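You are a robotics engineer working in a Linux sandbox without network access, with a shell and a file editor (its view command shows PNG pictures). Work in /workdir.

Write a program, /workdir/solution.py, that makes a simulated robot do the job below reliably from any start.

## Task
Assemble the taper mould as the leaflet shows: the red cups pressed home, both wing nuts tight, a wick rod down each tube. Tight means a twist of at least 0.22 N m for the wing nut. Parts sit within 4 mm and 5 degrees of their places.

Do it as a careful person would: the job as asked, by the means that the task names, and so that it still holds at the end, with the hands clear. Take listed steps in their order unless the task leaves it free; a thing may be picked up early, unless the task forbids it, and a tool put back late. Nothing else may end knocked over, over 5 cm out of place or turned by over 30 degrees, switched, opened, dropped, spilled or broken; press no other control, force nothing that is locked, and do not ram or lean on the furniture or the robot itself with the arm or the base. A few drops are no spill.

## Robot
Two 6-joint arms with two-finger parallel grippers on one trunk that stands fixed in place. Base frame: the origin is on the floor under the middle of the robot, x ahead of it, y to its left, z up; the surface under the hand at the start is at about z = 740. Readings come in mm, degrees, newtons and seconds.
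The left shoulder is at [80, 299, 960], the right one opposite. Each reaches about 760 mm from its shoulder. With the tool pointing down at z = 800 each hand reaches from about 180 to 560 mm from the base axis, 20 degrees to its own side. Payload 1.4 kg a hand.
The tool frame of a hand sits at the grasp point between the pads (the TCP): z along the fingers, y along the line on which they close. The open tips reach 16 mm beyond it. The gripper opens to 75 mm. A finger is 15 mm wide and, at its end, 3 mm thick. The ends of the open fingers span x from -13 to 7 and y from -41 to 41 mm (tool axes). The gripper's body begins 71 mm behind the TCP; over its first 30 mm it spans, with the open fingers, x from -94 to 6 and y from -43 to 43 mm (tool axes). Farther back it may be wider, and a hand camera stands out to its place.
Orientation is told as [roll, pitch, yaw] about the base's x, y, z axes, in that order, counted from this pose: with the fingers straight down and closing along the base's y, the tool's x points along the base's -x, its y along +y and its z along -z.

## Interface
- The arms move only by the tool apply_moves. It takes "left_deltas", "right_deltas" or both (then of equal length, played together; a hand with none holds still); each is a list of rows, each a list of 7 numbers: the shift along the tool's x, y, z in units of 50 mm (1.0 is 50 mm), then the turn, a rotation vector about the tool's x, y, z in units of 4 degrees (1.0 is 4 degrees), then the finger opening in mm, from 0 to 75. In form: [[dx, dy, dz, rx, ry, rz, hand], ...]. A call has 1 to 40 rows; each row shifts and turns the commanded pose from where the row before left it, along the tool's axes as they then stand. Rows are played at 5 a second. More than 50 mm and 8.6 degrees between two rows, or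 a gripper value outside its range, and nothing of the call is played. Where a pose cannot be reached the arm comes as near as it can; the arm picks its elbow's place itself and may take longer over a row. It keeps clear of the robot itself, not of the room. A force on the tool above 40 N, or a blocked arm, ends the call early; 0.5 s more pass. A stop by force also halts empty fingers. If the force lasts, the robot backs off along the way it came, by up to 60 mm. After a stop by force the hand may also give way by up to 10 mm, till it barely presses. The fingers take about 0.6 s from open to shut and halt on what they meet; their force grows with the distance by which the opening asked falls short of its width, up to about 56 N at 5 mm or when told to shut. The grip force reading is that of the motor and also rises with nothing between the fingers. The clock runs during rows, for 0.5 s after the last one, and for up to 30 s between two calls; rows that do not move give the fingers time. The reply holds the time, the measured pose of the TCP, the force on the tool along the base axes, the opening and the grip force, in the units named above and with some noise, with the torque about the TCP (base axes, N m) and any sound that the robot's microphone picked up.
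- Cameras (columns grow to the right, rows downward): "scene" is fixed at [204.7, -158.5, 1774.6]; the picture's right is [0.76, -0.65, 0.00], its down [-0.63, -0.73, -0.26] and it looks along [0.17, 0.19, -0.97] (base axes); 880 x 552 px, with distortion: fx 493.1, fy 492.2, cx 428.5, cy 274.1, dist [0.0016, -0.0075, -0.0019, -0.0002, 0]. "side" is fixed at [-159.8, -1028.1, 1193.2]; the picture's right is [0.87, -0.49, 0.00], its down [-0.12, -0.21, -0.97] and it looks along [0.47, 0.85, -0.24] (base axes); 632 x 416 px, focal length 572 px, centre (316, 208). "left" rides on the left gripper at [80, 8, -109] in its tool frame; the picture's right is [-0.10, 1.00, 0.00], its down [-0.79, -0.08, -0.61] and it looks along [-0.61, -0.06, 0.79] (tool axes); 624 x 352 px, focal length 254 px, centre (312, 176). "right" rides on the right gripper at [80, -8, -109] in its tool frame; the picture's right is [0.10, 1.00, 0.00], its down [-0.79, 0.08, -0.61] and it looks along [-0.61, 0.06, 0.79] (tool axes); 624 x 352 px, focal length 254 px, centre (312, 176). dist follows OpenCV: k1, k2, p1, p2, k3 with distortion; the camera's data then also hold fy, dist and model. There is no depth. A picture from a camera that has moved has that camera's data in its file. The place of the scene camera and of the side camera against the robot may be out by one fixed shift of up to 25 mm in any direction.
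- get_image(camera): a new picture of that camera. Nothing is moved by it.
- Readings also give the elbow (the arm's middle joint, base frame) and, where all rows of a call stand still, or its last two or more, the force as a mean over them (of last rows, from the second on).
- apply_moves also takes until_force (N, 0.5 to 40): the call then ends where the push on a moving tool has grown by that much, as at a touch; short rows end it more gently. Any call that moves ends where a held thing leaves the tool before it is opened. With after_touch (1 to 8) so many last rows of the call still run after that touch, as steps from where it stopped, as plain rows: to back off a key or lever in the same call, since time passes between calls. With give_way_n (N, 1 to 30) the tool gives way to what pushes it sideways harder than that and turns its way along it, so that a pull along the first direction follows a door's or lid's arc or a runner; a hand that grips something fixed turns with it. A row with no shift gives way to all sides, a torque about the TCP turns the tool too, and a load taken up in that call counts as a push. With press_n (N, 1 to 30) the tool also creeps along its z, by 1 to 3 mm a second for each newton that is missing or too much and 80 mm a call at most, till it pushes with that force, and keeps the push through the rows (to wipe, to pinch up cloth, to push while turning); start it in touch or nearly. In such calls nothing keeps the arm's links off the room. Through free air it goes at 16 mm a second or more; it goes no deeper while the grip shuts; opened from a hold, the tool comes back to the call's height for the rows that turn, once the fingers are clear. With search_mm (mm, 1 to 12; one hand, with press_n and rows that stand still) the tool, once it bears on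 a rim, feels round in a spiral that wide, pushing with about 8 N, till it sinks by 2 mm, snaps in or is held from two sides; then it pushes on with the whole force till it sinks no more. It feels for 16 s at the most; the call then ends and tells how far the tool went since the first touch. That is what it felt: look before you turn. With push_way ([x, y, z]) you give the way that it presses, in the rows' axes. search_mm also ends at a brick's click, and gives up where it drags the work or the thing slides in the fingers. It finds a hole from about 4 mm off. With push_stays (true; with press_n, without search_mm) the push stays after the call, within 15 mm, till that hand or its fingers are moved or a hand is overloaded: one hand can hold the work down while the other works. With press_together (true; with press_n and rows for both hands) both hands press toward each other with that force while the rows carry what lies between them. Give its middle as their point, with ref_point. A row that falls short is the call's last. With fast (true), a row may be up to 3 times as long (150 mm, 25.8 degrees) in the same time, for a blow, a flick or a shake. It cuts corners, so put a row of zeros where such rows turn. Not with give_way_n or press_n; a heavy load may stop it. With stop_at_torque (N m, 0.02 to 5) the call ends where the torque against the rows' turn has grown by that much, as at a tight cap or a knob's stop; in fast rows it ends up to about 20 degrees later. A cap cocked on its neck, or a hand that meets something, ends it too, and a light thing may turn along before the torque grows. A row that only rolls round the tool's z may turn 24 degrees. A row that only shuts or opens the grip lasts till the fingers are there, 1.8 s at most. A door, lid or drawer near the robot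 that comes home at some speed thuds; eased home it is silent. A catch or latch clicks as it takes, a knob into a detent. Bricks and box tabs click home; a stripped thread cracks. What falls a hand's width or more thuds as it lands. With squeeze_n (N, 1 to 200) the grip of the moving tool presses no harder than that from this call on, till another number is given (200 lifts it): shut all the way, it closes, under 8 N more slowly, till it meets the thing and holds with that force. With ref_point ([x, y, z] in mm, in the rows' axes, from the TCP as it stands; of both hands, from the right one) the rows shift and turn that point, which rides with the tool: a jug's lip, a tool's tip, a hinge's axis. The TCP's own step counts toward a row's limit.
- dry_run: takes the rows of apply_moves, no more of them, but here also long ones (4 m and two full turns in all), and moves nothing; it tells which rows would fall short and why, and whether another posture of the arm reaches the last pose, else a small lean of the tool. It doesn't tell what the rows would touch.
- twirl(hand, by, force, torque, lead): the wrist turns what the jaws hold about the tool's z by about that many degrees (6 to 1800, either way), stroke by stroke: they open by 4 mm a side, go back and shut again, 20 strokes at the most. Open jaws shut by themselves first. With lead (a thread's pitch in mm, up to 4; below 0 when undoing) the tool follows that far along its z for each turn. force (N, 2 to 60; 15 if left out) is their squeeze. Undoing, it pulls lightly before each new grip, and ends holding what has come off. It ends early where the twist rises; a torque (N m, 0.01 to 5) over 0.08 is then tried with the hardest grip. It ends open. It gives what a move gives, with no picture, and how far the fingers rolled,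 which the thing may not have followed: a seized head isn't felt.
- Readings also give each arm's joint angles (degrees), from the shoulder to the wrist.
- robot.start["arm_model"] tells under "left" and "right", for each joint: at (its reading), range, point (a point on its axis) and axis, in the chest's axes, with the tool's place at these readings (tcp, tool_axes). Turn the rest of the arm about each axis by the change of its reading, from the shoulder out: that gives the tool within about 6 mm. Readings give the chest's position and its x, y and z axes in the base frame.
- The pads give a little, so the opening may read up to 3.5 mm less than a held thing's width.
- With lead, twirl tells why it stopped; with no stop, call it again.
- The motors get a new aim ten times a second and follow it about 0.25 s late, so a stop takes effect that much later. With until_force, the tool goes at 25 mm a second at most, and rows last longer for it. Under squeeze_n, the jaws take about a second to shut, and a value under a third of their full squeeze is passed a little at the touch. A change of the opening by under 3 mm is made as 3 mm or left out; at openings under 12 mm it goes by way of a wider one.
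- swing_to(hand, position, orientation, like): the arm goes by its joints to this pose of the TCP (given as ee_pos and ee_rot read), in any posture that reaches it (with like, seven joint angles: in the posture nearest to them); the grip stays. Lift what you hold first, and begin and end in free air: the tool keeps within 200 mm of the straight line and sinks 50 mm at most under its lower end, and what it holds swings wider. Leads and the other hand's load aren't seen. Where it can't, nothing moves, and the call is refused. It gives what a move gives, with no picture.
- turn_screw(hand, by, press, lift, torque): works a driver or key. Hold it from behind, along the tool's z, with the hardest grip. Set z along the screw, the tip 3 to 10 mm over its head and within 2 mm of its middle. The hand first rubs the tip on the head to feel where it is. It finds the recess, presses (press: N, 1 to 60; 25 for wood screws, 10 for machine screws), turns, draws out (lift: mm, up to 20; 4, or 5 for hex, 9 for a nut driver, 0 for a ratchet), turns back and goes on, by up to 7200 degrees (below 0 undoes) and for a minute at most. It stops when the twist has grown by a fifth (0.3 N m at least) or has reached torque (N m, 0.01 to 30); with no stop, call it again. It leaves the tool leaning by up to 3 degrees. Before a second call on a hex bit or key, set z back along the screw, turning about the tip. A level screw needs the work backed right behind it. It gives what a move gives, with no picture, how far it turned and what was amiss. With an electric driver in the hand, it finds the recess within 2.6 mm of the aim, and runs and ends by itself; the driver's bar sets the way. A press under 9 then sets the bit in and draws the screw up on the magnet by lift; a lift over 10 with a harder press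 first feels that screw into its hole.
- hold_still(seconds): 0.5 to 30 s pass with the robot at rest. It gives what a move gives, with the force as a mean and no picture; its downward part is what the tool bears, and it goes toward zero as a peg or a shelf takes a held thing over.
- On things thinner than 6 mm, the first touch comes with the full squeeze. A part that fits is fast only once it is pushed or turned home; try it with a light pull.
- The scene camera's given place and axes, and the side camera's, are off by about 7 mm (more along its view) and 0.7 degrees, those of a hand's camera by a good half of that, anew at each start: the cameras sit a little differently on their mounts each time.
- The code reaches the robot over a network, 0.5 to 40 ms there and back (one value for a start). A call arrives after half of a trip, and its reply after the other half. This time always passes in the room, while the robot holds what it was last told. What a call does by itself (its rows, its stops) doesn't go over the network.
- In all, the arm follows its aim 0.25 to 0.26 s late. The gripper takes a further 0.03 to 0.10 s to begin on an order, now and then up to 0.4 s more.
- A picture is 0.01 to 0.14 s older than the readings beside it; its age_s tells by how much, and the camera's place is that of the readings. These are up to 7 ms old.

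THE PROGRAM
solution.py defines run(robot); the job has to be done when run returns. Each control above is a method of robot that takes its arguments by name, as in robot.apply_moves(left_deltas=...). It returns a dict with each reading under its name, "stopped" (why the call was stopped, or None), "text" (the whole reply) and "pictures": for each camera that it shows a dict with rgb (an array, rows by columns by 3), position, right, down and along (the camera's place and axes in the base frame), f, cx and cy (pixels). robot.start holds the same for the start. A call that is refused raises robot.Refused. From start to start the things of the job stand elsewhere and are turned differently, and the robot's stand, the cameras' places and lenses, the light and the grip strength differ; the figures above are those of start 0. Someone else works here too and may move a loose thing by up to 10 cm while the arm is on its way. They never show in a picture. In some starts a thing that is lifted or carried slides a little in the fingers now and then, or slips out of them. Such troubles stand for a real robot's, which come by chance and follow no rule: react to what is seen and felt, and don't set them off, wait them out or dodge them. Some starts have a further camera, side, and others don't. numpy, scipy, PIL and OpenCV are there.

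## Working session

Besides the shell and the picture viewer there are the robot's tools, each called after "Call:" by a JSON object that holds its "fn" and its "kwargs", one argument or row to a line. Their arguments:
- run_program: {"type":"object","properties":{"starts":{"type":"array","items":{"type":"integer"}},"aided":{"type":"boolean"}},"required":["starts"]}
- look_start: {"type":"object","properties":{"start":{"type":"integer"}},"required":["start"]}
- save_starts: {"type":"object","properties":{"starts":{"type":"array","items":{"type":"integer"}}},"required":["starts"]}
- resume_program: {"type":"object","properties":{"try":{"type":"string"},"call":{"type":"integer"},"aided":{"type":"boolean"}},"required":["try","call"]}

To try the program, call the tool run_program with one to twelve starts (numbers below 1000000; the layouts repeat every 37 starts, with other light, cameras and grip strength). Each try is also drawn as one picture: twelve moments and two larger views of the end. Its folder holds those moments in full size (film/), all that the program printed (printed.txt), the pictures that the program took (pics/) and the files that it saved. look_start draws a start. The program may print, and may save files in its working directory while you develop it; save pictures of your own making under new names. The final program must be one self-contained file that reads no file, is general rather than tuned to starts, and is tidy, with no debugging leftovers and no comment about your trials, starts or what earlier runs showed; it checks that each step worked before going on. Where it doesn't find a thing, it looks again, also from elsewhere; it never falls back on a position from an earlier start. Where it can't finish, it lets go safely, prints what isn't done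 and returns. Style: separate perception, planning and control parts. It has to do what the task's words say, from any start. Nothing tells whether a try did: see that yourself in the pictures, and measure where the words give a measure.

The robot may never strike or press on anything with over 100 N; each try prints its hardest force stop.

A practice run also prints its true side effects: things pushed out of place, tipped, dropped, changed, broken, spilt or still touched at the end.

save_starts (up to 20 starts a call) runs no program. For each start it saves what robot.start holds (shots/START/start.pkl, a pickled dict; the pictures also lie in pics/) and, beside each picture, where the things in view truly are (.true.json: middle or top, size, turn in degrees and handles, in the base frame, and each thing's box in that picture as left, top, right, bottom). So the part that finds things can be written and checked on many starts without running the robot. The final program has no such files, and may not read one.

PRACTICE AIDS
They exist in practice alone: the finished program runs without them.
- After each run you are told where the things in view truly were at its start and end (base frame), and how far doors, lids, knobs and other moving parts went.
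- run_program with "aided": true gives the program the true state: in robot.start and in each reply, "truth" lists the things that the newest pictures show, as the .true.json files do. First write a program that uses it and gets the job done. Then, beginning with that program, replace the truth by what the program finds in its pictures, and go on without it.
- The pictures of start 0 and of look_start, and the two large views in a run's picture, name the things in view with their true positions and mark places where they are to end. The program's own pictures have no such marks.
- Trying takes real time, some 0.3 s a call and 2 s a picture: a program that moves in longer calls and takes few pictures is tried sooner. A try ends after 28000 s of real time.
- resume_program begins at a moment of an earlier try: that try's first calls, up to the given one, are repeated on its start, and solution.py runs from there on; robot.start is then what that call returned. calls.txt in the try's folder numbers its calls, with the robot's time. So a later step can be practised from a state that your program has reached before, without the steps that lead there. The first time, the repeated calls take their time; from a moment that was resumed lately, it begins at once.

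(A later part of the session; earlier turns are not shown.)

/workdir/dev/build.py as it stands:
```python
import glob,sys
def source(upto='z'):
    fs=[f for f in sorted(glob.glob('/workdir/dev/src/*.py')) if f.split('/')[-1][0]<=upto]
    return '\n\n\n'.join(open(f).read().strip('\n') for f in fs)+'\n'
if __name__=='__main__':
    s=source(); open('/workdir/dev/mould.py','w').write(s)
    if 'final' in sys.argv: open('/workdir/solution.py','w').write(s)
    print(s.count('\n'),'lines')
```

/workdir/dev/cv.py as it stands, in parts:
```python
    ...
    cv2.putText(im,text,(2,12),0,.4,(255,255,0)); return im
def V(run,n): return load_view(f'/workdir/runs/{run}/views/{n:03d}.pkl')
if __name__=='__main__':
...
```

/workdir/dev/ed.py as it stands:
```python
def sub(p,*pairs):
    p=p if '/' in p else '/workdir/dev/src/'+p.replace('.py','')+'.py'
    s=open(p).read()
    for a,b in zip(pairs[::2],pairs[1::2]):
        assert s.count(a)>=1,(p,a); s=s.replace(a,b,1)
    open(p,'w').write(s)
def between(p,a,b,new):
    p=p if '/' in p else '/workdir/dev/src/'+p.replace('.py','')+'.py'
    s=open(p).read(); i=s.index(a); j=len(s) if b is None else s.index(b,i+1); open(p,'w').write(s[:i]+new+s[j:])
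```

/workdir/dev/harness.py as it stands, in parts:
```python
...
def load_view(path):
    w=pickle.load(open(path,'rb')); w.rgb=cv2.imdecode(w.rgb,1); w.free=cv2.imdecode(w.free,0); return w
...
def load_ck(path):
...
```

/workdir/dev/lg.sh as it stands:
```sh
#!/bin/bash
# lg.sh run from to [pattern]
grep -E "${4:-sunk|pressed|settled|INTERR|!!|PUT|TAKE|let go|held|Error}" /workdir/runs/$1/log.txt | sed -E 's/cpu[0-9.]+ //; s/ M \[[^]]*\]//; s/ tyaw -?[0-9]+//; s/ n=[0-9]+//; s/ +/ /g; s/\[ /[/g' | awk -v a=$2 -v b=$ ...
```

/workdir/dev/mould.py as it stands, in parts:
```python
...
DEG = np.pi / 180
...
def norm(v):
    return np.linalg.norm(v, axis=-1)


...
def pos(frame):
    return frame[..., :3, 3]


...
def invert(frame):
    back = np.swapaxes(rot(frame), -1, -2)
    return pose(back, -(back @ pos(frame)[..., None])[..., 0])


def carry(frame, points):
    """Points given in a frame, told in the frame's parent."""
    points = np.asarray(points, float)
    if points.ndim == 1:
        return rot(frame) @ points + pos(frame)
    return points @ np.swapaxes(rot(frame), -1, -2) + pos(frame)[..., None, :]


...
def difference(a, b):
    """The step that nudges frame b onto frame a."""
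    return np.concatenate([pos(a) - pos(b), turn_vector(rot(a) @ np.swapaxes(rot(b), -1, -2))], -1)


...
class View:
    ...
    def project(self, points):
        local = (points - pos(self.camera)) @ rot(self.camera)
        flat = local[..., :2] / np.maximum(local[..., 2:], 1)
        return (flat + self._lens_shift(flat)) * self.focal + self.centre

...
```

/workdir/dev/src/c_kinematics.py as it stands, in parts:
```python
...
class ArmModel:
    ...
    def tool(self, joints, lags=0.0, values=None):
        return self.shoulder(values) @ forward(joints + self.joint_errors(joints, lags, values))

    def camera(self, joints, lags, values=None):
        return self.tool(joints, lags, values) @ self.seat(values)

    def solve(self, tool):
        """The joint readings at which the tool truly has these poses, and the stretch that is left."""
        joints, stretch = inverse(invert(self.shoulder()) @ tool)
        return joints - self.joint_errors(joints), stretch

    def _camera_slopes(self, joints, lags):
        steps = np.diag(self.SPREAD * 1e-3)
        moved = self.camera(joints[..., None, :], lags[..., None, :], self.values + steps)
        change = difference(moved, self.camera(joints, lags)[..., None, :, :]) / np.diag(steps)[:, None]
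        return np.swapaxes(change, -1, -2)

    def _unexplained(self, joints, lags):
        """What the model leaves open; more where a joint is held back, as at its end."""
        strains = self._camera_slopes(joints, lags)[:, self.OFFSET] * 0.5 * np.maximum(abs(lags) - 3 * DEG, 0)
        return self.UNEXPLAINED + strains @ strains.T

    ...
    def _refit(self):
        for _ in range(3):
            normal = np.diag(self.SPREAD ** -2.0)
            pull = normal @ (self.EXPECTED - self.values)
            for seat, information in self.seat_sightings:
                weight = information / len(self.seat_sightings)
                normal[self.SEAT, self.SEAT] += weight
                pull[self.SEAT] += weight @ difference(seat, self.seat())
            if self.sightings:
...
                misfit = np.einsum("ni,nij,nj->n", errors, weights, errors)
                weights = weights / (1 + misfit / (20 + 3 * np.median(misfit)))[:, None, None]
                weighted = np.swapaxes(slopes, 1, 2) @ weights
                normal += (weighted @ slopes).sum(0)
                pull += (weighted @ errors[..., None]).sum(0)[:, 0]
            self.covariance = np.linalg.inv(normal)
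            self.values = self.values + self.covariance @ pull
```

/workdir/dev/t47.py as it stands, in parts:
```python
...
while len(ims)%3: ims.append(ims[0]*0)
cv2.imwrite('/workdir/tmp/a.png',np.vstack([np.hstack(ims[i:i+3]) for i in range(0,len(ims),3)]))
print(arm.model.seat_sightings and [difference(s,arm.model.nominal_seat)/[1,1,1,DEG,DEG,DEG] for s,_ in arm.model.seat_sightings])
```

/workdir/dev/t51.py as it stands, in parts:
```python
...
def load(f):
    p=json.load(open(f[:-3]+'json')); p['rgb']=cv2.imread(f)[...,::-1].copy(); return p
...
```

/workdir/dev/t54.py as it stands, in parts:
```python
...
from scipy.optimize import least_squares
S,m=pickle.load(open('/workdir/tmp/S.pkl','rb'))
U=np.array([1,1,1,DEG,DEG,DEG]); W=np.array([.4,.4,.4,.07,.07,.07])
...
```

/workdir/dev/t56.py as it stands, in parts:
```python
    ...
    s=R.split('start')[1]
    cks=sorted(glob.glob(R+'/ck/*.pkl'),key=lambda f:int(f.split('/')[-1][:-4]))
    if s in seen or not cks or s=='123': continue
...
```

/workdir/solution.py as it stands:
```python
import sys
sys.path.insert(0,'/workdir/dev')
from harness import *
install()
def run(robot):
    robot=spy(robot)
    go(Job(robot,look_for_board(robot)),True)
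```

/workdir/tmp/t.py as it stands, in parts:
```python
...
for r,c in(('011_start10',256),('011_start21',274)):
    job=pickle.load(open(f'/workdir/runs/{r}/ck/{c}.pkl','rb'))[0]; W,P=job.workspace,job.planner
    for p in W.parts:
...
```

```bash
cd /workdir/dev; cat > t58.py <<'EOF'
import sys
from harness import *
U=np.array([1,1,1,DEG,DEG,DEG])
def sightings(R,side):
    cks=sorted(glob.glob(R+'/ck/*.pkl'),key=lambda f:int(f.split('/')[-1][:-4])); S={}
    for f in cks[::max(len(cks)//6,1)]+cks[-1:]:
        m=load_ck(f)[0].hands[side].arm.model
        for x in m.sightings: S.setdefault(x[0].tobytes()+x[2].tobytes(),x)
    return m,list(S.values())
import glob,os
if not os.path.exists('/workdir/tmp/Q.pkl'):
    Q=[sightings(f'/workdir/runs/{r}',s) for r,s in (('028_start129','left'),('028_start139','right'),('028_start126','left'),('026_start112','right'),('028_start131','right'),('028_start134','right'),('028_start120','left'))]
    S,m=pickle.load(open('/workdir/tmp/S.pkl','rb')); Q.append((m,[(q,l,c,np.linalg.solve(np.eye(6)+i@m._unexplained(q,l),i)) for g,q,l,c,i in S if g!=114]))
    pickle.dump(Q,open('/workdir/tmp/Q.pkl','wb'))
Q=pickle.load(open('/workdir/tmp/Q.pkl','rb'))
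class Local(ArmModel):
    def _refit(self):
        for _ in range(3):
            normal = np.diag(self.SPREAD ** -2.0)
            pull = normal @ (self.EXPECTED - self.values)
            for seat, information in self.seat_sightings:
                weight = information / len(self.seat_sightings)
                normal[self.SEAT, self.SEAT] += weight
                pull[self.SEAT] += weight @ difference(seat, self.seat())
            joints, lags, cameras, weights = map(np.array, zip(*self.sightings))
            slopes, errors = self._camera_slopes(joints, lags), difference(cameras, self.camera(joints, lags))
            weights=weights/(1+(norm((joints-joints[-1])*self.JW)/self.D0)**2)[:,None,None]
            misfit = np.einsum("ni,nij,nj->n", errors, weights, errors)
            weights = weights / (1 + misfit / (self.C + 3 * np.median(misfit)))[:, None, None]
            weighted = np.swapaxes(slopes, 1, 2) @ weights
            normal += (weighted @ slopes).sum(0)
            pull += (weighted @ errors[..., None]).sum(0)[:, 0]
            self.covariance = np.linalg.inv(normal)
            self.values = self.values + self.covariance @ pull
for D0,C,JW in ((1e9,20,1),(15,20,1),(8,20,1),(4,20,1),(8,60,np.array([1,1,1,1,1,.3])),(4,60,np.array([1,1,1,1,1,.3]))):
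    out=[];far=[]
    for m0,S in Q:
        m=Local(m0.nominal_shoulder,m0.nominal_seat); m.seat_sightings=m0.seat_sightings; m.D0=D0*DEG; m.C=C; m.JW=JW; E=[];F=[]
        for k,s in enumerate(S[:110]):
            if k>6 and np.linalg.eigvalsh(s[3][:3,:3]-s[3][:3,3:]@np.linalg.solve(s[3][3:,3:],s[3][3:,:3])).min()>1:
                e=norm(pos(s[2]@invert(m.seat()))-pos(m.tool(s[0],s[1])))
                (E if 4<norm(pos(s[2])-pos(S[k-1][2]))<60 else F).append(e)
            m.sightings.append(s); del m.sightings[12:-48]; m._refit()
        out.append(np.sqrt(np.mean(np.square(E)))); far.append(np.sqrt(np.mean(np.square(F))))
    np.set_printoptions(precision=2); print(D0,C,'near',np.array(out),'far',np.array(far))
EOF
time OMP_NUM_THREADS=1 python3 t58.py
```

```text
1000000000.0 20 near [0.9  0.9  0.86 1.03 0.76 0.77 0.72 2.85] far [0.88 0.73 0.86 1.   0.83 0.69 0.67 2.86]
15 20 near [0.89 0.93 0.95 1.04 0.84 0.67 0.74 1.76] far [0.86 0.77 0.96 0.81 0.85 0.76 0.71 2.87]
8 20 near [0.94 0.99 1.03 1.07 0.9  0.67 0.77 1.75] far [0.91 0.83 1.01 0.89 0.9  0.94 0.79 2.82]
4 20 near [1.05 1.1  1.15 1.12 0.97 0.66 0.82 1.75] far [1.11 0.97 1.13 1.17 1.03 1.06 0.97 2.95]
8 60 near [0.91 0.97 0.99 1.07 0.88 0.67 0.75 1.79] far [0.89 0.81 0.99 0.84 0.87 0.9  0.75 2.64]
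4 60 near [1.02 1.08 1.11 1.11 0.95 0.66 0.8  1.77] far [1.   0.94 1.08 1.07 0.95 1.05 0.89 2.79]
real	0m49.971s
user	0m45.859s
sys	0m0.399s
```

```bash
cd /workdir/dev; python3 - <<'EOF'
from ed import *
sub('c_kinematics','''                misfit = np.einsum("ni,nij,nj->n", errors, weights, errors)
''','''                weights = weights / (1 + (norm(joints - joints[-1]) / (20 * DEG)) ** 2)[:, None, None]
                misfit = np.einsum("ni,nij,nj->n", errors, weights, errors)
''','''    def _refit(self):
''','''    def _refit(self):
        """Sightings count the more, the nearer their posture is to the latest one and the better they agree."""
''')
EOF
python3 build.py; cat src/i_plans.py
```

```text
2825 lines
# ======================================================================================================
# Planning: grips and moves
# ======================================================================================================

ENTRY = {CUP: 15.0, TUBE: 18.0, PLATE: 31.0, NUT: 16.0, ROD: 103.0}  # from where a part is lowered into its place
FINGER_ROOM, RELEASE_ROOM = 8.0, 5.0  # between each open finger and the part
ROOMS = ((FINGER_ROOM, 0.0), (FINGER_ROOM / 2, LAST_RESORT))  # for taking a part, with their costs
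REGRIP_COST = 8.0
ROD_FALL = 6.0  # how far a rod may drop into its tube when it is let go
# For turning, a nut is held by its hub, with the tool tipped so that the wrist stays over the stud.
HUB_GRIP = pose(about(EY, -15 * DEG) @ FINGERS_DOWN, 1.5 * EZ) @ pose(position=(-1, 0, -13.5))
SWEEP, WING_ROOM = 95 * DEG, 52.0


@dataclass
class Grips:
    """Ways to hold a part: the tool's poses in the part's frame, and how poor each is."""

    tools: np.ndarray
    costs: np.ndarray

    def __getitem__(self, chosen):
        return Grips(self.tools[chosen], self.costs[chosen])


def make_grips(*families):
    """Each family: the turn about the part's z and x, the points taken and the pads' points, with costs."""
    tools, costs = [], []
    for spin, skew, points, pads in families:
        tilts = np.arange(-180, 180, 7.5) * DEG
        turned = about(EZ, spin * DEG) @ about(EX, skew * DEG) @ about(EY, tilts) @ FINGERS_DOWN
        for *point, point_cost in points:
            for x, z, pad_cost in pads:
                tools.append(pose(turned, point) @ pose(position=(-x, 0, -z)))
                costs += [point_cost + pad_cost + abs(skew) / 10] * len(turned)
    return Grips(np.concatenate(tools), np.array(costs))


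TIP_PADS = [(-1, 10, 0), (-0.5, 12, 0.6), (-7, 7.5, 0.3), (-6, 10, 1.0), (2.5, 12.5, 1.2)]
EDGE_PADS = [(4.3, 14.2, 2.5), (1, 13.8, 2), (-3.8, 12.4, 2)]  # for a flag that lies flat
PLATE_POINTS = [(x, 0, 0, (x / 90) ** 2) for x in range(-120, 121, 30)]
GRIPS = {
    CUP: make_grips((0, 0, [(0, 0, 5, 0), (0, 0, 9, 0.3)], [(-1, 10, 0.2), (-3, 6, 0), (-1, 12.5, 1.5)])),
    TUBE: make_grips((0, 0, [(0, 0, 25, 0), (0, 0, 8, 0.5)], [(-1, 9, 0.6), (-3, 3, 0), (-1, 12, 1.8)])),
    PLATE: make_grips(*[(0, skew, PLATE_POINTS, [(-1, 9, 0.6), (-4, 1, 0)]) for skew in (0, 14, -14, 22, -22)]),
    NUT: make_grips((0, 0, [(0, 0, 0.5, 0)], TIP_PADS[:2]), (90, 0, [(0, 0, 8.1, 1)], [(-2, 7, 0)])),
    ROD: make_grips((0, 0, [(0, 0, 3, 0)], [(-1, 9, 0)]), (90, 0, [(0, 0, 0, 1)], TIP_PADS[:3] + EDGE_PADS)),
}


def tool_attitudes(yaw, skew, tilt):
    """The tool's orientations for angles in degrees: its heading, then how it leans along its y and its x."""
    return about(EZ, yaw * DEG) @ about(EX, skew * DEG) @ about(EY, tilt * DEG) @ FINGERS_DOWN


def pinches(part, any_way):
    """Grips across a squat part or a rod's flag as it lies: along its x, or from any side."""
    yaw, skew, tilt = (grid(range(0, 360, 15), (0, -12, 12, -24, 24), range(-48, 49, 12)) if any_way
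                       else grid((0, 180), [0], range(-48, 49, 4)))
    rotations = tool_attitudes(yaw + yaw_of(part.frame) / DEG + 90, skew, tilt)
    points, closing = carry(part.frame, part.kind.body), rotations[..., 1]
    spans = closing @ points.T
    ends = np.stack([np.exp((sign * spans - (sign * spans).max(1, keepdims=True)) / 0.7) for sign in (1, -1)], 1)
    contacts = ends @ points / ends.sum(-1, keepdims=True)
    opposed = angle_between(contacts[:, 0] - contacts[:, 1], closing) < 28 * DEG
    contacts = np.where(opposed[:, None, None], contacts, points.mean(0) if part.kind is ROD else part.middle)
    lowest = np.take_along_axis(contacts, contacts[..., 2:].argmin(1)[:, None], 1)[:, 0]
    lowest += closing * ((spans.max(1) + spans.min(1)) / 2 - (lowest * closing).sum(1))[:, None]
    sideways = np.arange(-10, 11, 2.0)[:, None, None] * unit(np.cross(closing, EZ))
    tools = shifted(pose(rotations, lowest) @ pose(position=(2, 0, -7)), sideways)
    clearances = tip_clearance(tools, np.ptp(spans, axis=1) + 2 * FINGER_ROOM)
    tools = shifted(tools, np.maximum(1 - clearances, 0)[..., None] * EZ)
    edges = faces(FINGER_PAD[:, ::2])
    margins = -(carry(invert(tools), contacts)[..., ::2] @ edges[:, :2].T + edges[:, 2]).max(-1).max(-1)
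    best = (np.minimum(margins, 4) - 0.01 * norm(sideways)).argmax(0), np.arange(len(yaw))
    costs = 3.0 * ~opposed + abs(np.sin(yaw * DEG)) + np.maximum(2.5 - margins[best], 0) ** 2 / 2
    off_wire = (abs(closing @ axis_of(part.frame)) < 0.8) | (part.kind is not ROD)
    return Grips(invert(part.frame) @ tools[best], costs)[(margins[best] > -0.5) & off_wire]


def tip_clearance(tools, openings):
    """How high the fingertips stay over the ground as they open this wide."""
    sides = (np.asarray(openings)[..., None] / 2 + 3) * np.array([-1, -0.5, 0.5, 1])
    points = (carry(tools, FINGER_PAD)[..., None, :, :] + sides[..., None, None] * tools[..., None, None, :3, 1])
    return (points[..., 2] - ground(points)).min((-1, -2))


def widths(kind, tools):
    """How wide a part is between the fingers, for poses of the tool in its frame."""
    return np.ptp(tools[..., :3, 1] @ kind.body.T, axis=-1)


def displaced(grip, meant, actual):
    """The grip that results from another tool pose than was meant; the fingers centre the part and square it."""
    return grip @ nudged(np.eye(4), difference(invert(meant) @ actual, np.eye(4)) * (1, 0, 1, 0, 1, 0))


@dataclass
class Taking:
    """A plan to take a part, with the cost of all that follows from it."""

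    cost: float = np.inf
    side: str = None
    part: Part = None
    tool: np.ndarray = None
    grip: np.ndarray = None  # the tool's pose in the part's frame once the fingers have shut
    room: float = FINGER_ROOM

    @property
    def opening(self):
        return widths(self.part.kind, invert(self.part.frame) @ self.tool) + 2 * self.room


@dataclass
class Putting:
    """A plan to put a held part into a place, or down somewhere; for good, or for a new grip."""

    cost: float = np.inf
    goal: np.ndarray = None
    place: int = None
    for_good: bool = False


@dataclass
class Turning:
    """A plan to turn a nut. The hand rolls round an axis that leans toward its shoulder as far as it has to."""

    cost: float = np.inf
    side: str = None
    azimuth: float = 0.0
    lean: float = 0.0

    @property
    def attitude(self):
        return about(EZ, self.azimuth) @ about(EY, -self.lean)

    def tools(self, centre, rolls):
        return pose(self.attitude @ about(EZ, rolls), centre) @ HUB_GRIP

    def roll(self, tool):
        return yaw_of(self.attitude.T @ rot(tool @ invert(HUB_GRIP)))

    def first_roll(self, nut):
        """The roll farthest back at which the wings lie between the fingers."""
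        return SWEEP - (SWEEP + self.azimuth - yaw_of(nut.frame)) % np.pi


def spins(kind, free=False):
    """The turns about a part's z that make no difference."""
    return pose(about(EZ, np.arange(0, 360, 15 if kind.round or free else 180) * DEG))


def lift_height(part):
    """How far a part has to be lifted straight up before it can be carried off."""
    if stands(part, ROD):
        return ENTRY[ROD] if abs(part.frame[1, 3]) < BASE[:, 1].max() else RACK[:, 2].max() - MAT_TOP + 7
    return 30.0


def cheapest(plans):
    return min(plans, key=lambda plan: plan.cost)


class Planner:
    """Chooses the arm, the grip and the way of each move."""

    def __init__(self, workspace, models):
        self.workspace, self.models = workspace, models
        self.used_rests = []  # those of the part that is being worked on; none is used twice

    def obstacles(self, but=None):
        """All but one part. Once the guide plate is on, it and the tubes are as firm as a floor."""
        parts = [part for part in self.workspace.parts if part is not but]
        firm = [part for part in parts if part.place is not None and part.kind in (PLATE, TUBE)
                and self.workspace.mounted(PLATE)]
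        room = [self.workspace.platform + np.sign(PLATFORM - PLATFORM.mean(0)) * 12] + (self.workspace.leaflet or [])
        return Obstacles([piece for part in parts if part not in firm for piece in part.pieces] + FIXTURES + room,
                         FLOORS + [part.pieces[0] for part in firm])

    def rate(self, side, tools, openings, rise, obstacles, costs, keep=3, target=None):
        """For a table of tool poses, the cheapest of each column that can be reached from straight above.

        The hand has to be clear of the obstacles whether open or shut, and of the target while it is open.
        Gives the costs and the rows.
        """
        model, shape = self.models[side], tools.shape[:2]
        costs = np.where(slant(tools) < 62 * DEG, costs + np.zeros(shape), np.inf)
        live = np.isfinite(costs)
        joints = np.zeros((3, *shape, 6))
        joints[:, live] = model.solve(shifted(tools[live], np.array([0, 0.4, 1])[:, None, None] * rise * EZ))[0]
        costs[live] += strain(model, joints[0, live]) + strain(model, joints[2, live]) / 2 + joints[0, live, 5] ** 2 / 5
        openings = openings + np.zeros(shape)
        checked = ~np.isfinite(costs) | (openings > WIDE_OPEN)
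        costs[checked] = np.inf
        for _ in range(4):
            rank = np.argsort(np.argsort(np.where(checked, np.inf, costs), 0), 0)
            due = ~checked & (rank < keep) & (costs < np.where(checked, costs, np.inf).min(0) - 0.2)
            if due.any():
                wide = arm_balls(model, joints[:, due], openings[due])
                shut = arm_balls(model, joints[:2, due], np.maximum(openings[due] - 2.3 * FINGER_ROOM, 0))
                gaps = obstacles.gaps(np.r_[wide, shut], at_work=True).min(0)
                costs[due] += crowding(gaps if target is None else np.minimum(gaps, target.gaps(wide).min(0)))
                checked |= due
        costs[~checked] = np.inf
        return costs.min(0), costs.argmin(0)

    def takings(self, side, part, grips, obstacles):
        """The cost of taking a part with each grip, and the tool's poses for it.

        Either end of a lying tube may become its top. The fingers may come askew to the flag of a standing rod;
        they turn it as they shut.
        """
        kind, frame = part.kind, part.frame
        if kind.round and part.tilt > 3 * DEG:
            frame = pose(about(EZ, np.arctan2(frame[1, 2], frame[0, 2])) @ about(EY, part.tilt), pos(frame))
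        turns = spins(kind, free=stands(part, ROD)) if grips is GRIPS[kind] else (invert(frame) @ part.frame)[None]
        if kind is TUBE and not stands(part, TUBE):
            turns = np.r_[turns, turns @ pose(about(EX, np.pi))]
        tools = (frame @ turns)[:, None] @ grips.tools
        skew = np.arcsin(abs(tools[..., 2, 1]).clip(0, 1))
        costs = np.where(skew < 40 * DEG, (skew / (25 * DEG)) ** 2 + (slant(tools) / (45 * DEG)) ** 2, np.inf)
        if stands(part, ROD):
            askew = abs(turns[:, 1, :1]) * np.where(abs(grips.tools[:, 1, 1]) > 0.5, 1, 10)
            costs += np.where(askew < 0.8, 2 * askew ** 2, np.inf)
        sizes, best = widths(kind, turns[:, None] @ grips.tools), (np.full(len(grips.costs), np.inf), 0)
        for room, penalty in ROOMS:
            if best[0].min() > LAST_RESORT:
                rated = self.rate(side, tools, sizes + 2 * room, lift_height(part), obstacles,
                                  costs + grips.costs + penalty, target=Obstacles(part.pieces, []))
                best = np.minimum(best[0], rated[0]), np.where(rated[0] < best[0], rated[1], best[1])
        return best[0], tools[best[1], np.arange(len(grips.costs))]

    def fittings(self, side, kind, place, grips, obstacles):
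        """The cost of putting a part into its place with each grip, and the part's poses for it."""
        goals = PLACES[kind][place] @ spins(kind, free=kind is NUT)
        tools = goals[:, None] @ grips.tools
        costs = (slant(tools) / (25 * DEG if kind in (CUP, NUT) else 35 * DEG)) ** 2
        costs += (norm(pos(grips.tools)[:, :2]) / 28) ** 2 * (kind is PLATE)
        costs[slant(tools) > (33 if kind is NUT else 53) * DEG] = np.inf
        openings = widths(kind, grips.tools) + 2 * RELEASE_ROOM
        tools = shifted(tools, ROD_FALL * (kind is ROD) * EZ)
        costs, rows = self.rate(side, tools, openings, max(ENTRY[kind], 25), obstacles, costs)
        return costs, goals[rows]

    def spots(self, part):
        """Free places on the mat to put a part down at: some that both arms reach, and some handy for each."""
        x, y = grid(np.arange(-120, 141, 15.0), np.arange(-270, 281, 15.0))
        places = np.c_[x, y]
        boxes = bounds(self.workspace.pieces(part) + FIXTURES + [BASE] + RESTS)[..., :2]
        room = norm(np.maximum(boxes[:, 0] - places[:, None], places[:, None] - boxes[:, 1]).clip(0)).min(1)
        room = room - min(part.kind.radius, 25)
        costs = np.where(room > 8, 4 * np.maximum(1 - room / 45, 0) ** 2, np.inf)
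        reaches = np.array([norm(places - pos(model.shoulder())[:2]) for model in self.models.values()])
        chosen = []
        for awkwardness in [reaches.max(0), abs(reaches[0] - 400), abs(reaches[1] - 400)] * 3:
            best = np.argmin(costs + awkwardness / 50)
            if np.isfinite(costs[best]):
                chosen.append(np.r_[places[best], MAT_TOP])
                costs[norm(places - places[best]) < 40] = np.inf
        return chosen

    def has_room(self, part, frames):
        balls = np.pad(carry(frames, part.kind.wires), ((0, 0), (0, 0), (0, 1)))
        return Obstacles(self.workspace.pieces(part) + FIXTURES, []).gaps(balls) > 8

    def rests(self, part):
        """Groups of poses in which a part could wait for a new grip, the most useful first."""
        def free(frames):
            used = np.array(self.used_rests + [part.frame])[:, None]
            again = (norm(pos(frames) - pos(used)) < 20) & (angle_between(axis_of(frames), axis_of(used)) < 25 * DEG)
            return frames[self.has_room(part, frames) & ~again.any(0)]

        kind = part.kind
        if kind is ROD:
            yield [PLACES[ROD][place] for place in self.workspace.free_places(ROD)]
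        if kind is PLATE:
            yield free(shifted(resting_plate(), np.array([(-23, y, 0) for y in (42, -42, 0)])))
        spots = self.spots(part)
        for rotation in [swing(up, EZ) for up in kind.rests[:2]] * bool(spots):
            yaws = np.arange(12) * 150 if rotation[2, 2] < 0.99 else [0] if kind.round else (0, 90, 45, 135)
            frames = np.array([pose(about(EZ, yaw * DEG) @ rotation, spot) for spot in spots for yaw in yaws])
            frames = lowered(kind, shifted(frames, -rot(frames) @ kind.middle))
            yield free(frames[(ground(carry(frames, kind.wires)) == MAT_TOP).all(1)])

    def settings(self, side, kind, rest, grips, obstacles):
        """The cost of putting a part down with each grip so that it comes to a rest, and its poses for it.

        A squat part may be let go tipped; it rights itself. A rod may wait in a tube turned in any way.
        """
        in_tube = stands(Part(kind, rest), ROD)
        turns = spins(kind, free=in_tube)
        frames, tips = (rest @ turns)[:, None], np.array([0, 10, 19, 26, 32, 37])[:, None, None] * DEG
        if kind is not NUT and (kind is not CUP or axis_of(rest)[2] < 0.9):
            tips = tips[:1]
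        tools = frames @ grips.tools
        rotations = turn(unit(np.cross(axis_of(tools), -EZ)) * np.minimum(tips, slant(tools))[..., None]) @ rot(frames)
        positions = carry(rest, kind.middle) - rotations @ kind.middle
        positions[..., 2] = carry(rest, kind.vertices)[:, 2].min() - (rotations[..., 2, :] @ kind.vertices.T).min(-1)
        goals = pose(rotations, positions).reshape(-1, len(grips.costs), 4, 4)
        tools = goals @ grips.tools
        costs = np.repeat((tips[:, 0] / (17 * DEG)) ** 2, len(turns), 0) + (slant(tools) / (45 * DEG)) ** 2
        openings = widths(kind, grips.tools) + 2 * RELEASE_ROOM
        falls = np.maximum(1 - tip_clearance(tools, openings), 0)
        goals = shifted(goals, falls[..., None] * EZ)
        tools = shifted(goals @ grips.tools, ROD_FALL * in_tube * EZ)
        costs = np.where((abs(tools[..., 2, 1]) < 0.6) & (falls < 8), costs + (falls / 2.5) ** 2, np.inf)
        costs, rows = self.rate(side, tools, openings, lift_height(Part(kind, rest)), obstacles, costs, keep=5)
        return costs, goals[rows, np.arange(len(rows))]

    def finishes(self, side, kind, grips, obstacles):
        """For each grip, the best way straight into a free place.

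        Rods fill the tube farthest from the rack first. A tube that has drawn a cup out goes back to that socket.
        """
        parked = [place for place, part in self.workspace.mounted(kind).items()
                  if part.slack and (kind is ROD or part.doubts)]
        free = sorted(self.workspace.free_places(kind) + parked * (self.workspace.held is None))
        urgent = [place for place, cup in self.workspace.mounted(CUP).items() if cup.slack and place in free]
        options = [(*self.fittings(side, kind, place, grips, obstacles), place)
                   for place in (free[-1:] if kind is ROD else urgent or free)]
        return [cheapest(Putting(costs[i], goals[i], place, True) for costs, goals, place in options)
                for i in range(len(grips.costs))]

    def prospect(self, part, obstacles, finish_costs):
        """The cost of going on with a part that waits somewhere, by the better arm."""
        pinched = part.kind is NUT and part.tilt > 30 * DEG
        grips = pinches(part, False) if pinched else GRIPS[part.kind]
        awry = slant(grips.tools) / DEG
        righting = np.where(awry < (86 if pinched else 76), 4 + (np.maximum(awry - 55, 0) / 12) ** 2, 2 * REGRIP_COST)
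        righting += LAST_RESORT * (part.kind is ROD)
        return min((self.takings(side, part, grips, obstacles)[0]
                    + np.minimum(np.inf if pinched else finish_costs[side], REGRIP_COST + righting)).min()
                   for side in self.models)

    def detours(self, side, part, grips, obstacles, finish_costs):
        """For each grip, the best way to put a part down so that either arm can go on from there."""
        kind, best = part.kind, [Putting()] * len(grips.costs)
        for rests in self.rests(part):
            found = 0
            for rest in rests:
                costs, goals = self.settings(side, kind, rest, grips, obstacles)
                if np.isfinite(costs).any():
                    waiting = Part(kind, rest)
                    prospect = min(self.prospect(waiting, obstacles, finish_costs), 2 * LAST_RESORT)
                    place = next((i for i, frame in enumerate(PLACES[kind]) if frame is rest), None)
                    best = [cheapest([old, Putting(REGRIP_COST + cost + prospect, goal, place)])
                            for old, cost, goal in zip(best, costs, goals)]
                    found += prospect < REGRIP_COST + (4 if axis_of(rest)[2] > 0.9 else 8)
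                    if found > 2:
                        return best
            if found:
                break
        return best

    def finish_costs(self, kind, obstacles):
        """For each side and grip, the cost of getting a held part into its place; a rod may wait in a tube first."""
        costs, waits = {}, [PLACES[ROD][place] for place in self.workspace.free_places(ROD) if kind is ROD]
        for side in self.models:
            direct = [putting.cost for putting in self.finishes(side, kind, GRIPS[kind], obstacles)]
            later = [REGRIP_COST + 2 + self.settings(side, kind, wait, GRIPS[kind], obstacles)[0] for wait in waits]
            costs[side] = np.min([direct] + later, 0)
        return costs

    def plan_taking(self, parts, sides=SIDES):
        """The best way to take one of these parts of a kind: for its place if that can be, else for a detour."""
        kind, obstacles = parts[0].kind, {part: self.obstacles(but=part) for part in parts}
        finish_costs, best = self.finish_costs(kind, obstacles[parts[0]]), Taking()
        for any_way in (False, True)[:1 if kind in (TUBE, PLATE) or stands(parts[0], ROD) else 2]:
            options = []
            for part in parts:
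                grips = pinches(part, any_way) if any_way or (kind is NUT and part.tilt > 30 * DEG) else GRIPS[kind]
                options += [(side, part, grips, *self.takings(side, part, grips, obstacles[part]))
                            for side in sides if len(grips.costs)]
            for side, part, grips, costs, tools in options:
                if grips is GRIPS[kind]:
                    totals = costs + finish_costs[side]
                    i = totals.argmin()
                    best = cheapest([best, Taking(totals[i], side, part, tools[i], grips.tools[i])])
            for side, part, grips, costs, tools in sorted(options, key=lambda option: option[3].min()):
                if best.cost > REGRIP_COST + costs.min() + 4:
                    chosen = np.argsort(costs)[:min(70, np.isfinite(costs).sum())]
                    detours = self.detours(side, part, grips[chosen], obstacles[part], finish_costs)
                    best = cheapest([best] + [Taking(costs[i] + detour.cost, side, part, tools[i], grips.tools[i])
                                              for i, detour in zip(chosen, detours)])
            if best.cost < LAST_RESORT:
                break
        return best

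    def revised(self, plan):
        """A plan to take a part, made to fit what the latest picture shows of it."""
        part, before = plan.part, plan.part.frame
        if part not in self.workspace.parts:
            raise Interrupted("the part isn't where it was")
        self.workspace.sharpen(part)
        change, ideal = difference(part.frame, before), part.frame @ invert(before) @ plan.tool
        tools = np.stack([ideal, pose(rot(plan.tool), pos(ideal))])[int(stands(part, ROD)):]
        rooms, penalties = np.array(ROOMS).T[..., None]
        costs, rows = self.rate(plan.side, np.stack([tools, tools]), plan.opening + 2 * (rooms - plan.room),
                                lift_height(part), self.obstacles(but=part), penalties)
        slight = norm(change[:3]) < 2.5 and norm(change[3:]) < 8 * DEG
        worse = costs.min() > LAST_RESORT * (1 + plan.cost // LAST_RESORT)
        if norm(change[:3]) > 15 or norm(change[3:]) > 15 * DEG or (worse and not slight):
            raise Interrupted("the part lies otherwise than it seemed")
        chosen = 0 if costs[0] < costs[-1] + 0.5 else -1
        plan.tool, plan.room = tools[chosen], rooms[rows[chosen], 0]
        plan.grip = displaced(plan.grip, ideal, plan.tool)
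        return plan

    def plan_turning(self, nut):
        obstacles, centre, plans = self.obstacles(but=nut), pos(PLACES[NUT][nut.place]) - 3 * EZ, []
        for side, model in self.models.items():
            x, y, _ = centre - pos(model.shoulder())
            for lean in np.arange(0, 17, 2) * DEG:
                plan = Turning(0.0, side, np.arctan2(y, x), lean)
                tools = plan.tools(centre, np.linspace(-SWEEP, SWEEP, 13))
                plan.cost = self.rate(side, tools[None], WING_ROOM, 15, obstacles, (lean / (8 * DEG)) ** 2)[0].max()
                plans.append(plan)
        return cheapest(plans)

    def viewpoint(self, point, poorness, screens, distances):
        """The side and the joints for a close look at a point; poorness rates the directions to the camera."""
        *angles, distance = grid(range(0, 360, 15), (-25, 0, 25), range(-45, 46, 15), distances)
        rotations, obstacles, best = tool_attitudes(*angles), self.obstacles(), (2 * LAST_RESORT, None, None)
        for side in SIDES:
            seat = self.models[side].seat()
            tools = pose(rotations, point) @ pose(position=-carry(seat, distance[:, None] * (0, -0.1, 1)))
            eyes = pos(tools @ seat)
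            costs = poorness(unit(eyes - point)) + 20 * screened(point, eyes, screens) + distance / 50
            costs += np.where(pos(tools)[:, 2] > point[2] + 30, (slant(tools) / (45 * DEG)) ** 2, np.inf)
            cost, row = self.rate(side, tools[:, None], WIDE_OPEN, 10, obstacles, costs[:, None], keep=20)
            best = min(best, (cost[0], side, self.models[side].solve(tools[row[0]])[0]), key=lambda entry: entry[0])
        return best[1:]

    def plan_pressing(self, part):
        """The most upright way to grip a part that sits in its place."""
        plans, grips = [], GRIPS[part.kind]
        for side in self.models:
            costs, tools = self.takings(side, part, grips, self.obstacles(but=part))
            costs += (slant(tools) / (15 * DEG)) ** 2
            plans.append(Taking(costs.min(), side, part, tools[costs.argmin()], grips.tools[costs.argmin()]))
        return cheapest(plans)

    def plan_putting(self, side, part, grip, handicap=0.0):
        """The best way on with a part that is held with this pose of the tool in its frame.

        The handicap counts against putting it straight into its place.
        """
        grips, obstacles = Grips(grip[None], np.zeros(1)), self.obstacles(but=part)
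        plans = self.finishes(side, part.kind, grips, obstacles)
        plans[0].cost += handicap
        if plans[0].cost > REGRIP_COST + 4:
            plans += self.detours(side, part, grips, obstacles, self.finish_costs(part.kind, obstacles))
        return cheapest(plans)

    def plan_riddance(self, side, part, grip):
        """The last resort for a held part: to be let go over a free spot, so that it falls and topples least."""
        kind, spots = part.kind, np.array(self.spots(part))
        rotations = tool_attitudes(*grid(range(0, 360, 15), (-25, 0, 25), range(-45, 46, 15)))[:, None] @ rot(grip).T
        goals = lowered(kind, pose(rotations, spots - rotations @ kind.middle).reshape(-1, 4, 4))
        opening = widths(kind, grip) + 2 * RELEASE_ROOM
        goals = shifted(goals, np.maximum(3 - tip_clearance(goals @ grip, opening), 0)[:, None] * EZ)
        costs = ((carry(goals, kind.middle)[:, 2] - MAT_TOP) / 4 + unrest(kind, goals) / (30 * DEG)
                 + (slant(goals @ grip) / (45 * DEG)) ** 2 + LAST_RESORT * ~self.has_room(part, goals))
        cost, row = self.rate(side, (goals @ grip)[:, None], opening, 30, self.obstacles(but=part), costs[:, None], 60)
        return Putting(cost[0], goals[row[0] if np.isfinite(cost[0]) else costs.argmin()])
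```

```bash
cd /workdir/dev; sed -n 1,191p src/b_shapes.py | sed -n 20,191p
```

```text
def faces(piece):
    """The planes round a piece; a point's height over them is negative inside."""
    return np.unique(ConvexHull(piece).equations.round(4), axis=0)


def skin(pieces, step):
    """Points that lie about a step apart just under the surface."""
    points = []
    for piece in pieces:
        low, high, planes = piece.min(0), piece.max(0), faces(piece)
        counts = np.ceil((high - low) / step)
        inner = np.stack(grid(*(a + (np.arange(n) + 0.5) * (b - a) / n for a, b, n in zip(low, high, counts))), 1)
        height = (inner @ planes[:, :3].T + planes[:, 3]).max(1)
        points.append(inner[(height <= 0) & (height > -step)])
    return np.concatenate(points)


def wireframe(pieces, step):
    """Points along the edges of the pieces, at most a step apart."""
    points = []
    for piece in pieces:
        hull = ConvexHull(piece)
        for face, (triangle, neighbours) in enumerate(zip(hull.simplices, hull.neighbors)):
            for corner, other in enumerate(neighbours):
                if other > face and norm(hull.equations[face] - hull.equations[other]) > 1e-6:
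                    a, b = piece[np.delete(triangle, corner)]
                    points.append(np.linspace(a, b, int(norm(b - a) / step) + 2))
    return np.unique(np.concatenate(points).round(2), axis=0)


def bounds(pieces, margin=0.0):
    return np.array([(piece.min(0) - margin, piece.max(0) + margin) for piece in pieces]).reshape(-1, 2, 3)


TABLE_TOP, MAT_TOP, BASE_TOP, BLOCK_TOP, POST_TOP, STUD_TOP = 740.0, 753.0, 767.0, 777.0, 845.0, 871.0
THREAD_START, THREAD_END, THREAD_PITCH = 866.0, 858.3, 1.25  # heights of a nut's hub
SOCKETS, STUDS, RACK_HOLES = (-78.0, -26.0, 26.0, 78.0), (-132.0, 132.0), (-96.0, -26.0, 44.0, 116.0)
BOARD = corners((-150, -380, TABLE_TOP), (170, 380, MAT_TOP))
MAT = corners((-145, -375, TABLE_TOP), (165, 375, MAT_TOP - 0.8))
BASE = corners((-39.6, -149.6, MAT_TOP), (39.6, 149.6, BASE_TOP - 0.8))
BLOCK = corners((-28, -110, BASE_TOP), (28, 110, BLOCK_TOP))
RACK = corners((-114.7, -333, MAT_TOP), (129.7, -307, 798))
RESTS = [corners((94, y - 5, MAT_TOP), (160, y + 5, 767)) for y in (-102, 102)]
PEGS = [(x, 320, 8.5, 772) for x in (-95, -25, 45, 115)] + [(x, -225, 3, 762) for x in (-39, 59)]
POSTS = [cylinder(radius, BASE_TOP, top, (0, y), 12) for y in STUDS for radius, top in ((8, POST_TOP), (4, STUD_TOP))]

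# Colour contrasts: weights of log R, G, B whose sum is lower on the thing than round it.
GREEN, OFF_GREEN, RED, BLUE = (2, -2, 0), (-1, 2, -1), (-1, 1, 0), (1, 0, -1)
BRASS, WOOD, DARK, BRIGHT = (-0.5, -0.5, 1), (-2, 2, 0), (0.4, 0.4, 0.4), (0, 0, -0.8)
LIT_WOOD, HOLE_IN_WOOD, MIRROR = (-0.8, 0, 0), (0.8, 0, 0), (0, 0, -1.2)


@dataclass(eq=False)
class Kind:
    """A kind of part. Its z is the axis that points up in the finished mould."""

    name: str
    count: int
    colour: tuple
    pieces: list
    rests: list  # the directions of the part that can point up when it lies on something level
    round: bool = False  # alike at any turn about z; the others are alike after half a turn
    grain: float = 3.0  # the size of the smallest features that tell its pose
    coloured: float = 0.94  # the share of its width that shows its colour; a tube's sides mirror the table
    stout: int = None  # how many of its pieces, from the first on, are more than a wire

    def __post_init__(self):
        self.vertices = np.concatenate(self.pieces)
        shown = [piece * (self.coloured, self.coloured, 1) for piece in self.pieces[:self.stout]]
        self.skin = skin(shown, 0.7 * self.grain).astype(np.float32)
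        self.wires = wireframe(self.pieces, 6).astype(np.float32)
        self.body = wireframe(self.pieces[:self.stout], 6)
        self.middle = self.skin.mean(0)
        self.radius = norm(self.body - self.middle).max()


@dataclass(eq=False)
class Part:
    kind: Kind
    frame: np.ndarray
    views: list = field(default_factory=list)  # the latest pictures that show it where it is
    place: int = None  # the number of its place, once it is in the mould
    sharp: bool = False  # whether its pose has been fitted to these views
    assurance: float = 0.0  # how sure it is which end of a cup is the open one, up to 1
    clarity: float = 1.0  # the share of its outline that the views show where it was fitted
    fast: bool = False  # whether a cup has been pressed home, a nut tightened, or a rod put in for good
    checked: bool = False  # whether it has been seen in its place since it was last handled
    doubts: int = 0  # how many looks in a row have shown it there, but not as it should sit

    @property
    def slack(self):
        return self.place is not None and self.kind in (CUP, NUT, ROD) and not self.fast

    @property
    def doubtful(self):
        """A patch of the table's wood may pass for a nut by its colour, but not by its outline."""
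        return self.kind is NUT and self.place is None and self.clarity < 0.45

    @property
    def middle(self):
        return carry(self.frame, self.kind.middle)

    @property
    def pieces(self):
        return [carry(self.frame, piece) for piece in self.kind.pieces]

    @property
    def tilt(self):
        return angle_between(axis_of(self.frame), EZ)

    def overlap(self, other):
        """The share of this part that lies inside another."""
        points = carry(invert(other.frame) @ self.frame, self.kind.skin)
        heights = [(points @ planes[:, :3].T + planes[:, 3]).max(1) for planes in map(faces, other.kind.pieces)]
        return (np.min(heights, 0) < 1).mean()


WING = [(7.9, -2.9), (14.9, 0.2), (18.95, 8.1), (17, 15.4), (11.7, 14.2), (7.3, 6.2)]
HUB = np.r_[cylinder(8.4, -5.3, 0, sides=20)[:20], cylinder(7.2, 0, 6.3, sides=20)[20:]]
FLAG, FLAG_TAB = [(14.9, -7), (14.9, 4.6), (9, 10.65)], [(10.6, -7), (4.9, -14.3)]
PLATE_OUTLINE = [(i * x, j * y) for x, y in ((150, 17), (145, 22)) for i in (-1, 1) for j in (-1, 1)]

CUP = Kind("cup", 4, RED, [cylinder(16, -15, 15)], [EZ, EX], round=True)
TUBE = Kind("tube", 4, BRIGHT, [cylinder(12, -41, 41)], [EZ, EX], round=True, coloured=0.65)
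PLATE = Kind("guide plate", 1, BRIGHT, [np.array([(x, y, z) for x, y in PLATE_OUTLINE for z in (-4.0, 4.0)])], [EZ],
             grain=8.0, coloured=1.0)
NUT = Kind("wing nut", 2, BRASS, [HUB, slab(WING, 3.1), slab(mirrored(WING), 3.1)],
           unit([EZ, (0, 0.875, -0.485), (0.27, 0.96, -0.09), (-0.27, 0.96, -0.09)]), grain=2.0, coloured=1.0)
ROD = Kind("wick rod", 4, BLUE, [slab(FLAG + mirrored(FLAG), 5.5), slab(FLAG_TAB + mirrored(FLAG_TAB), 5),
                                 cylinder(1.5, -103.3, -14, sides=8)], unit([EY, (1, 0, 0.14)]), grain=2.0, stout=2)
KINDS = (PLATE, CUP, ROD, NUT, TUBE)
ORDER = (CUP, TUBE, PLATE, NUT, ROD)  # as on the leaflet
PLACES = {
    CUP: [pose(position=(0, y, BASE_TOP + 15)) for y in SOCKETS],
    TUBE: [pose(position=(0, y, 826.0)) for y in SOCKETS],
    PLATE: [pose(about(EZ, np.pi / 2), (0, 0, POST_TOP + 4))],
    NUT: [pose(position=(0, y, THREAD_START)) for y in STUDS],
    ROD: [pose(position=(0, y, 874.0)) for y in SOCKETS],
}

# A finger by its levels from the tip on: z, the x of its back, its thickness. Its front is flat.
FINGER_LEVELS = ((16, -3, 2.5), (12.5, -7.5, 3), (-12, -30, 7.5), (-50, -64, 25), (-71, -88, 25))
FINGER_FRONT = 6.0
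FINGER_PAD = np.array([(x, 0, z) for z, back, _ in FINGER_LEVELS[:3] for x in (back, FINGER_FRONT)])
FINGER_OUTLINE = np.array([(6.18, 21.56, -46), (6.09, 7.54, -12.35), (5.8, 2.94, 14.57), (5.3, 0.35, 16.48),
                           (-7.43, -0.46, 12.56), (-44.06, 1.66, -28)])
HAND_BODY = [corners((-94, -43, -90), (6, 43, -68)), cylinder(32, -196, -90, (-44, 0), 10)]
WIDE_OPEN = 75.0


def finger_pieces(opening):
    return [np.array([(x, side * (opening / 2 + y), z) for z, back, thickness in levels
                      for x in (back, FINGER_FRONT) for y in (0, thickness)])
            for side in (1, -1) for levels in (FINGER_LEVELS[:3], FINGER_LEVELS[2:])]


def hand_pieces(opening):
    return finger_pieces(opening) + HAND_BODY


def camera_pieces(seat):
    housing = carry(seat, corners((-14, -14, -26), (14, 14, 1)))
    return [housing, np.r_[corners((-20, -7, -124), (-18, 7, -108)), carry(seat, corners((-7, 0, -26), (7, 8, -12)))]]


PLATFORM = corners((-250, -420, 810), (160, 420, 893))


def link_pieces(shoulder, points):
    """Rough boxes round the arm's links, from the points of its joints."""
    cube, joints = corners((-38, -38, -38), (38, 38, 38)), carry(shoulder, points)
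    return [np.r_[cube + a, cube + b] for a, b in zip(joints[1:4], joints[2:5])] + [1.6 * cube + joints[4]]
```

```bash
cd /workdir/dev; python3 - <<'EOF'
import cv2,numpy as np,glob
from harness import *
ims=[]
for run,ns in (('028_start128',(84,85,86,87,88,89)),('028_start134',(100,101,102,104,105,109))):
    for n in ns:
        v=load_view(f'/workdir/runs/{run}/views/{n:03d}.pkl'); im=v.rgb[...,::-1].copy()
        if v.hold:
            k,g=v.hold
            for p in v.project(carry(v.camera@invert(v.seat)@invert(g),k.wires)): cv2.circle(im,tuple(np.clip(p,-99,999).astype(int).tolist()),1,(0,255,255),-1)
        cv2.putText(im,f'{run[-3:]} {n} {v.side}',(5,20),0,0.6,(0,255,255),2); ims.append(im)
cv2.imwrite('/workdir/tmp/a.png',np.vstack([np.hstack(ims[i:i+3]) for i in range(0,len(ims),3)]))
EOF
W=200 ./lg.sh 028_start128 327 340 '.'; grep -h "TAKE.*plate" ../runs/02[4-8]*/log.txt | sed -E 's/.*TAKE (\w+) plate.*cost/\1/' | sort | uniq -c | sort -k3 -n | awk '{printf "%s %s s%s | ", $2,$3,$5}'
```

```text
 327 641 let go plate [104. -0.4 770.9] tilt 0 err [0. -1.4 -0.1] ttilt 0 tcp [102.8 126.1 777.5] sl 47 F [1. 0.1 -0.2] w 54.8 g 0
 328 642 checkpoint 328
 328 642 planned 12.9
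 329 648 TAKE right plate [104. -0.4 771. ] tilt 0 err [0. -1.4 0. ] ttilt 0 cost 12.9 slant 22 open 60
 331 654 look87 r 93/110 s7 m[-0.6 -0.4 0. ]
 331 654 revised plate [104.4 0.4 770.6] tilt 0 err [0.4 -0.6 -0.4] ttilt 0
 333 656 look88 r 27/55 s4 m[-0. -0. 0.]
 333 656 revised plate [104.1 -0.2 770.8] tilt 0 err [0.1 -1.2 -0.2] ttilt 0
 335 660 settled [-0. 0.6 0.8] tcp [100.8 -60.5 796. ] sl 22 F [0.9 -0.5 1.4] w 51.6 g 0
 336 664 sunk [-1.9 -0.4 9.6] tcp [98.9 -61.5 784.8] sl 22 F [-3.2 -0.3 3.4] w 51.6 g 0
 338 667 LOSE plate [104.1 -0.2 770.8] tilt 0 err [25.1 -1.2 -3.2] ttilt 122
 338 667 INTERR Trying again: the fingers shut to 7.8 mm on the guide plate.
 340 670 checkpoint 340
 340 670 SEARCH guide plate
right 1.7 s15 | right 4.5 s23 | left 4.7 s26 | left 4.8 s26 | right 4.8 s20 | right 4.8 s26 | right 4.9 s20 | left 4.9 s26 | left 5.0 s26 | right 5.0 s26 | left 5.1 s26 | right 5.2 s26 | right 5.4 s26 | right 5.5 s33 | left 5.6 s33 | right 5.6 s33 | left 5.7 s33 | right 6.3 s33 | right 12.3 s20 | right 12.9 s22 | right 13.7 s22 | right 17.6 s20 | left 18.0 s21 | left 18.1 s21 | left 18.4 s20 | right 18.6 s21 | left 19.1 s47 | right 19.1 s47 | left 19.2 s40 | right 19.6 s47 | right 19.8 s47 | left 20.1 s40 | left 20.2 s21 | right 20.2 s20 | left 20.3 s33 | left 20.7 s26 | right 20.8 s40 | left 21.9 s47 | right 26.0 s20 | right 26.1 s21 | left 28.7 s47 | left 37.2 s47 | right 58.9 s22 | 
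```

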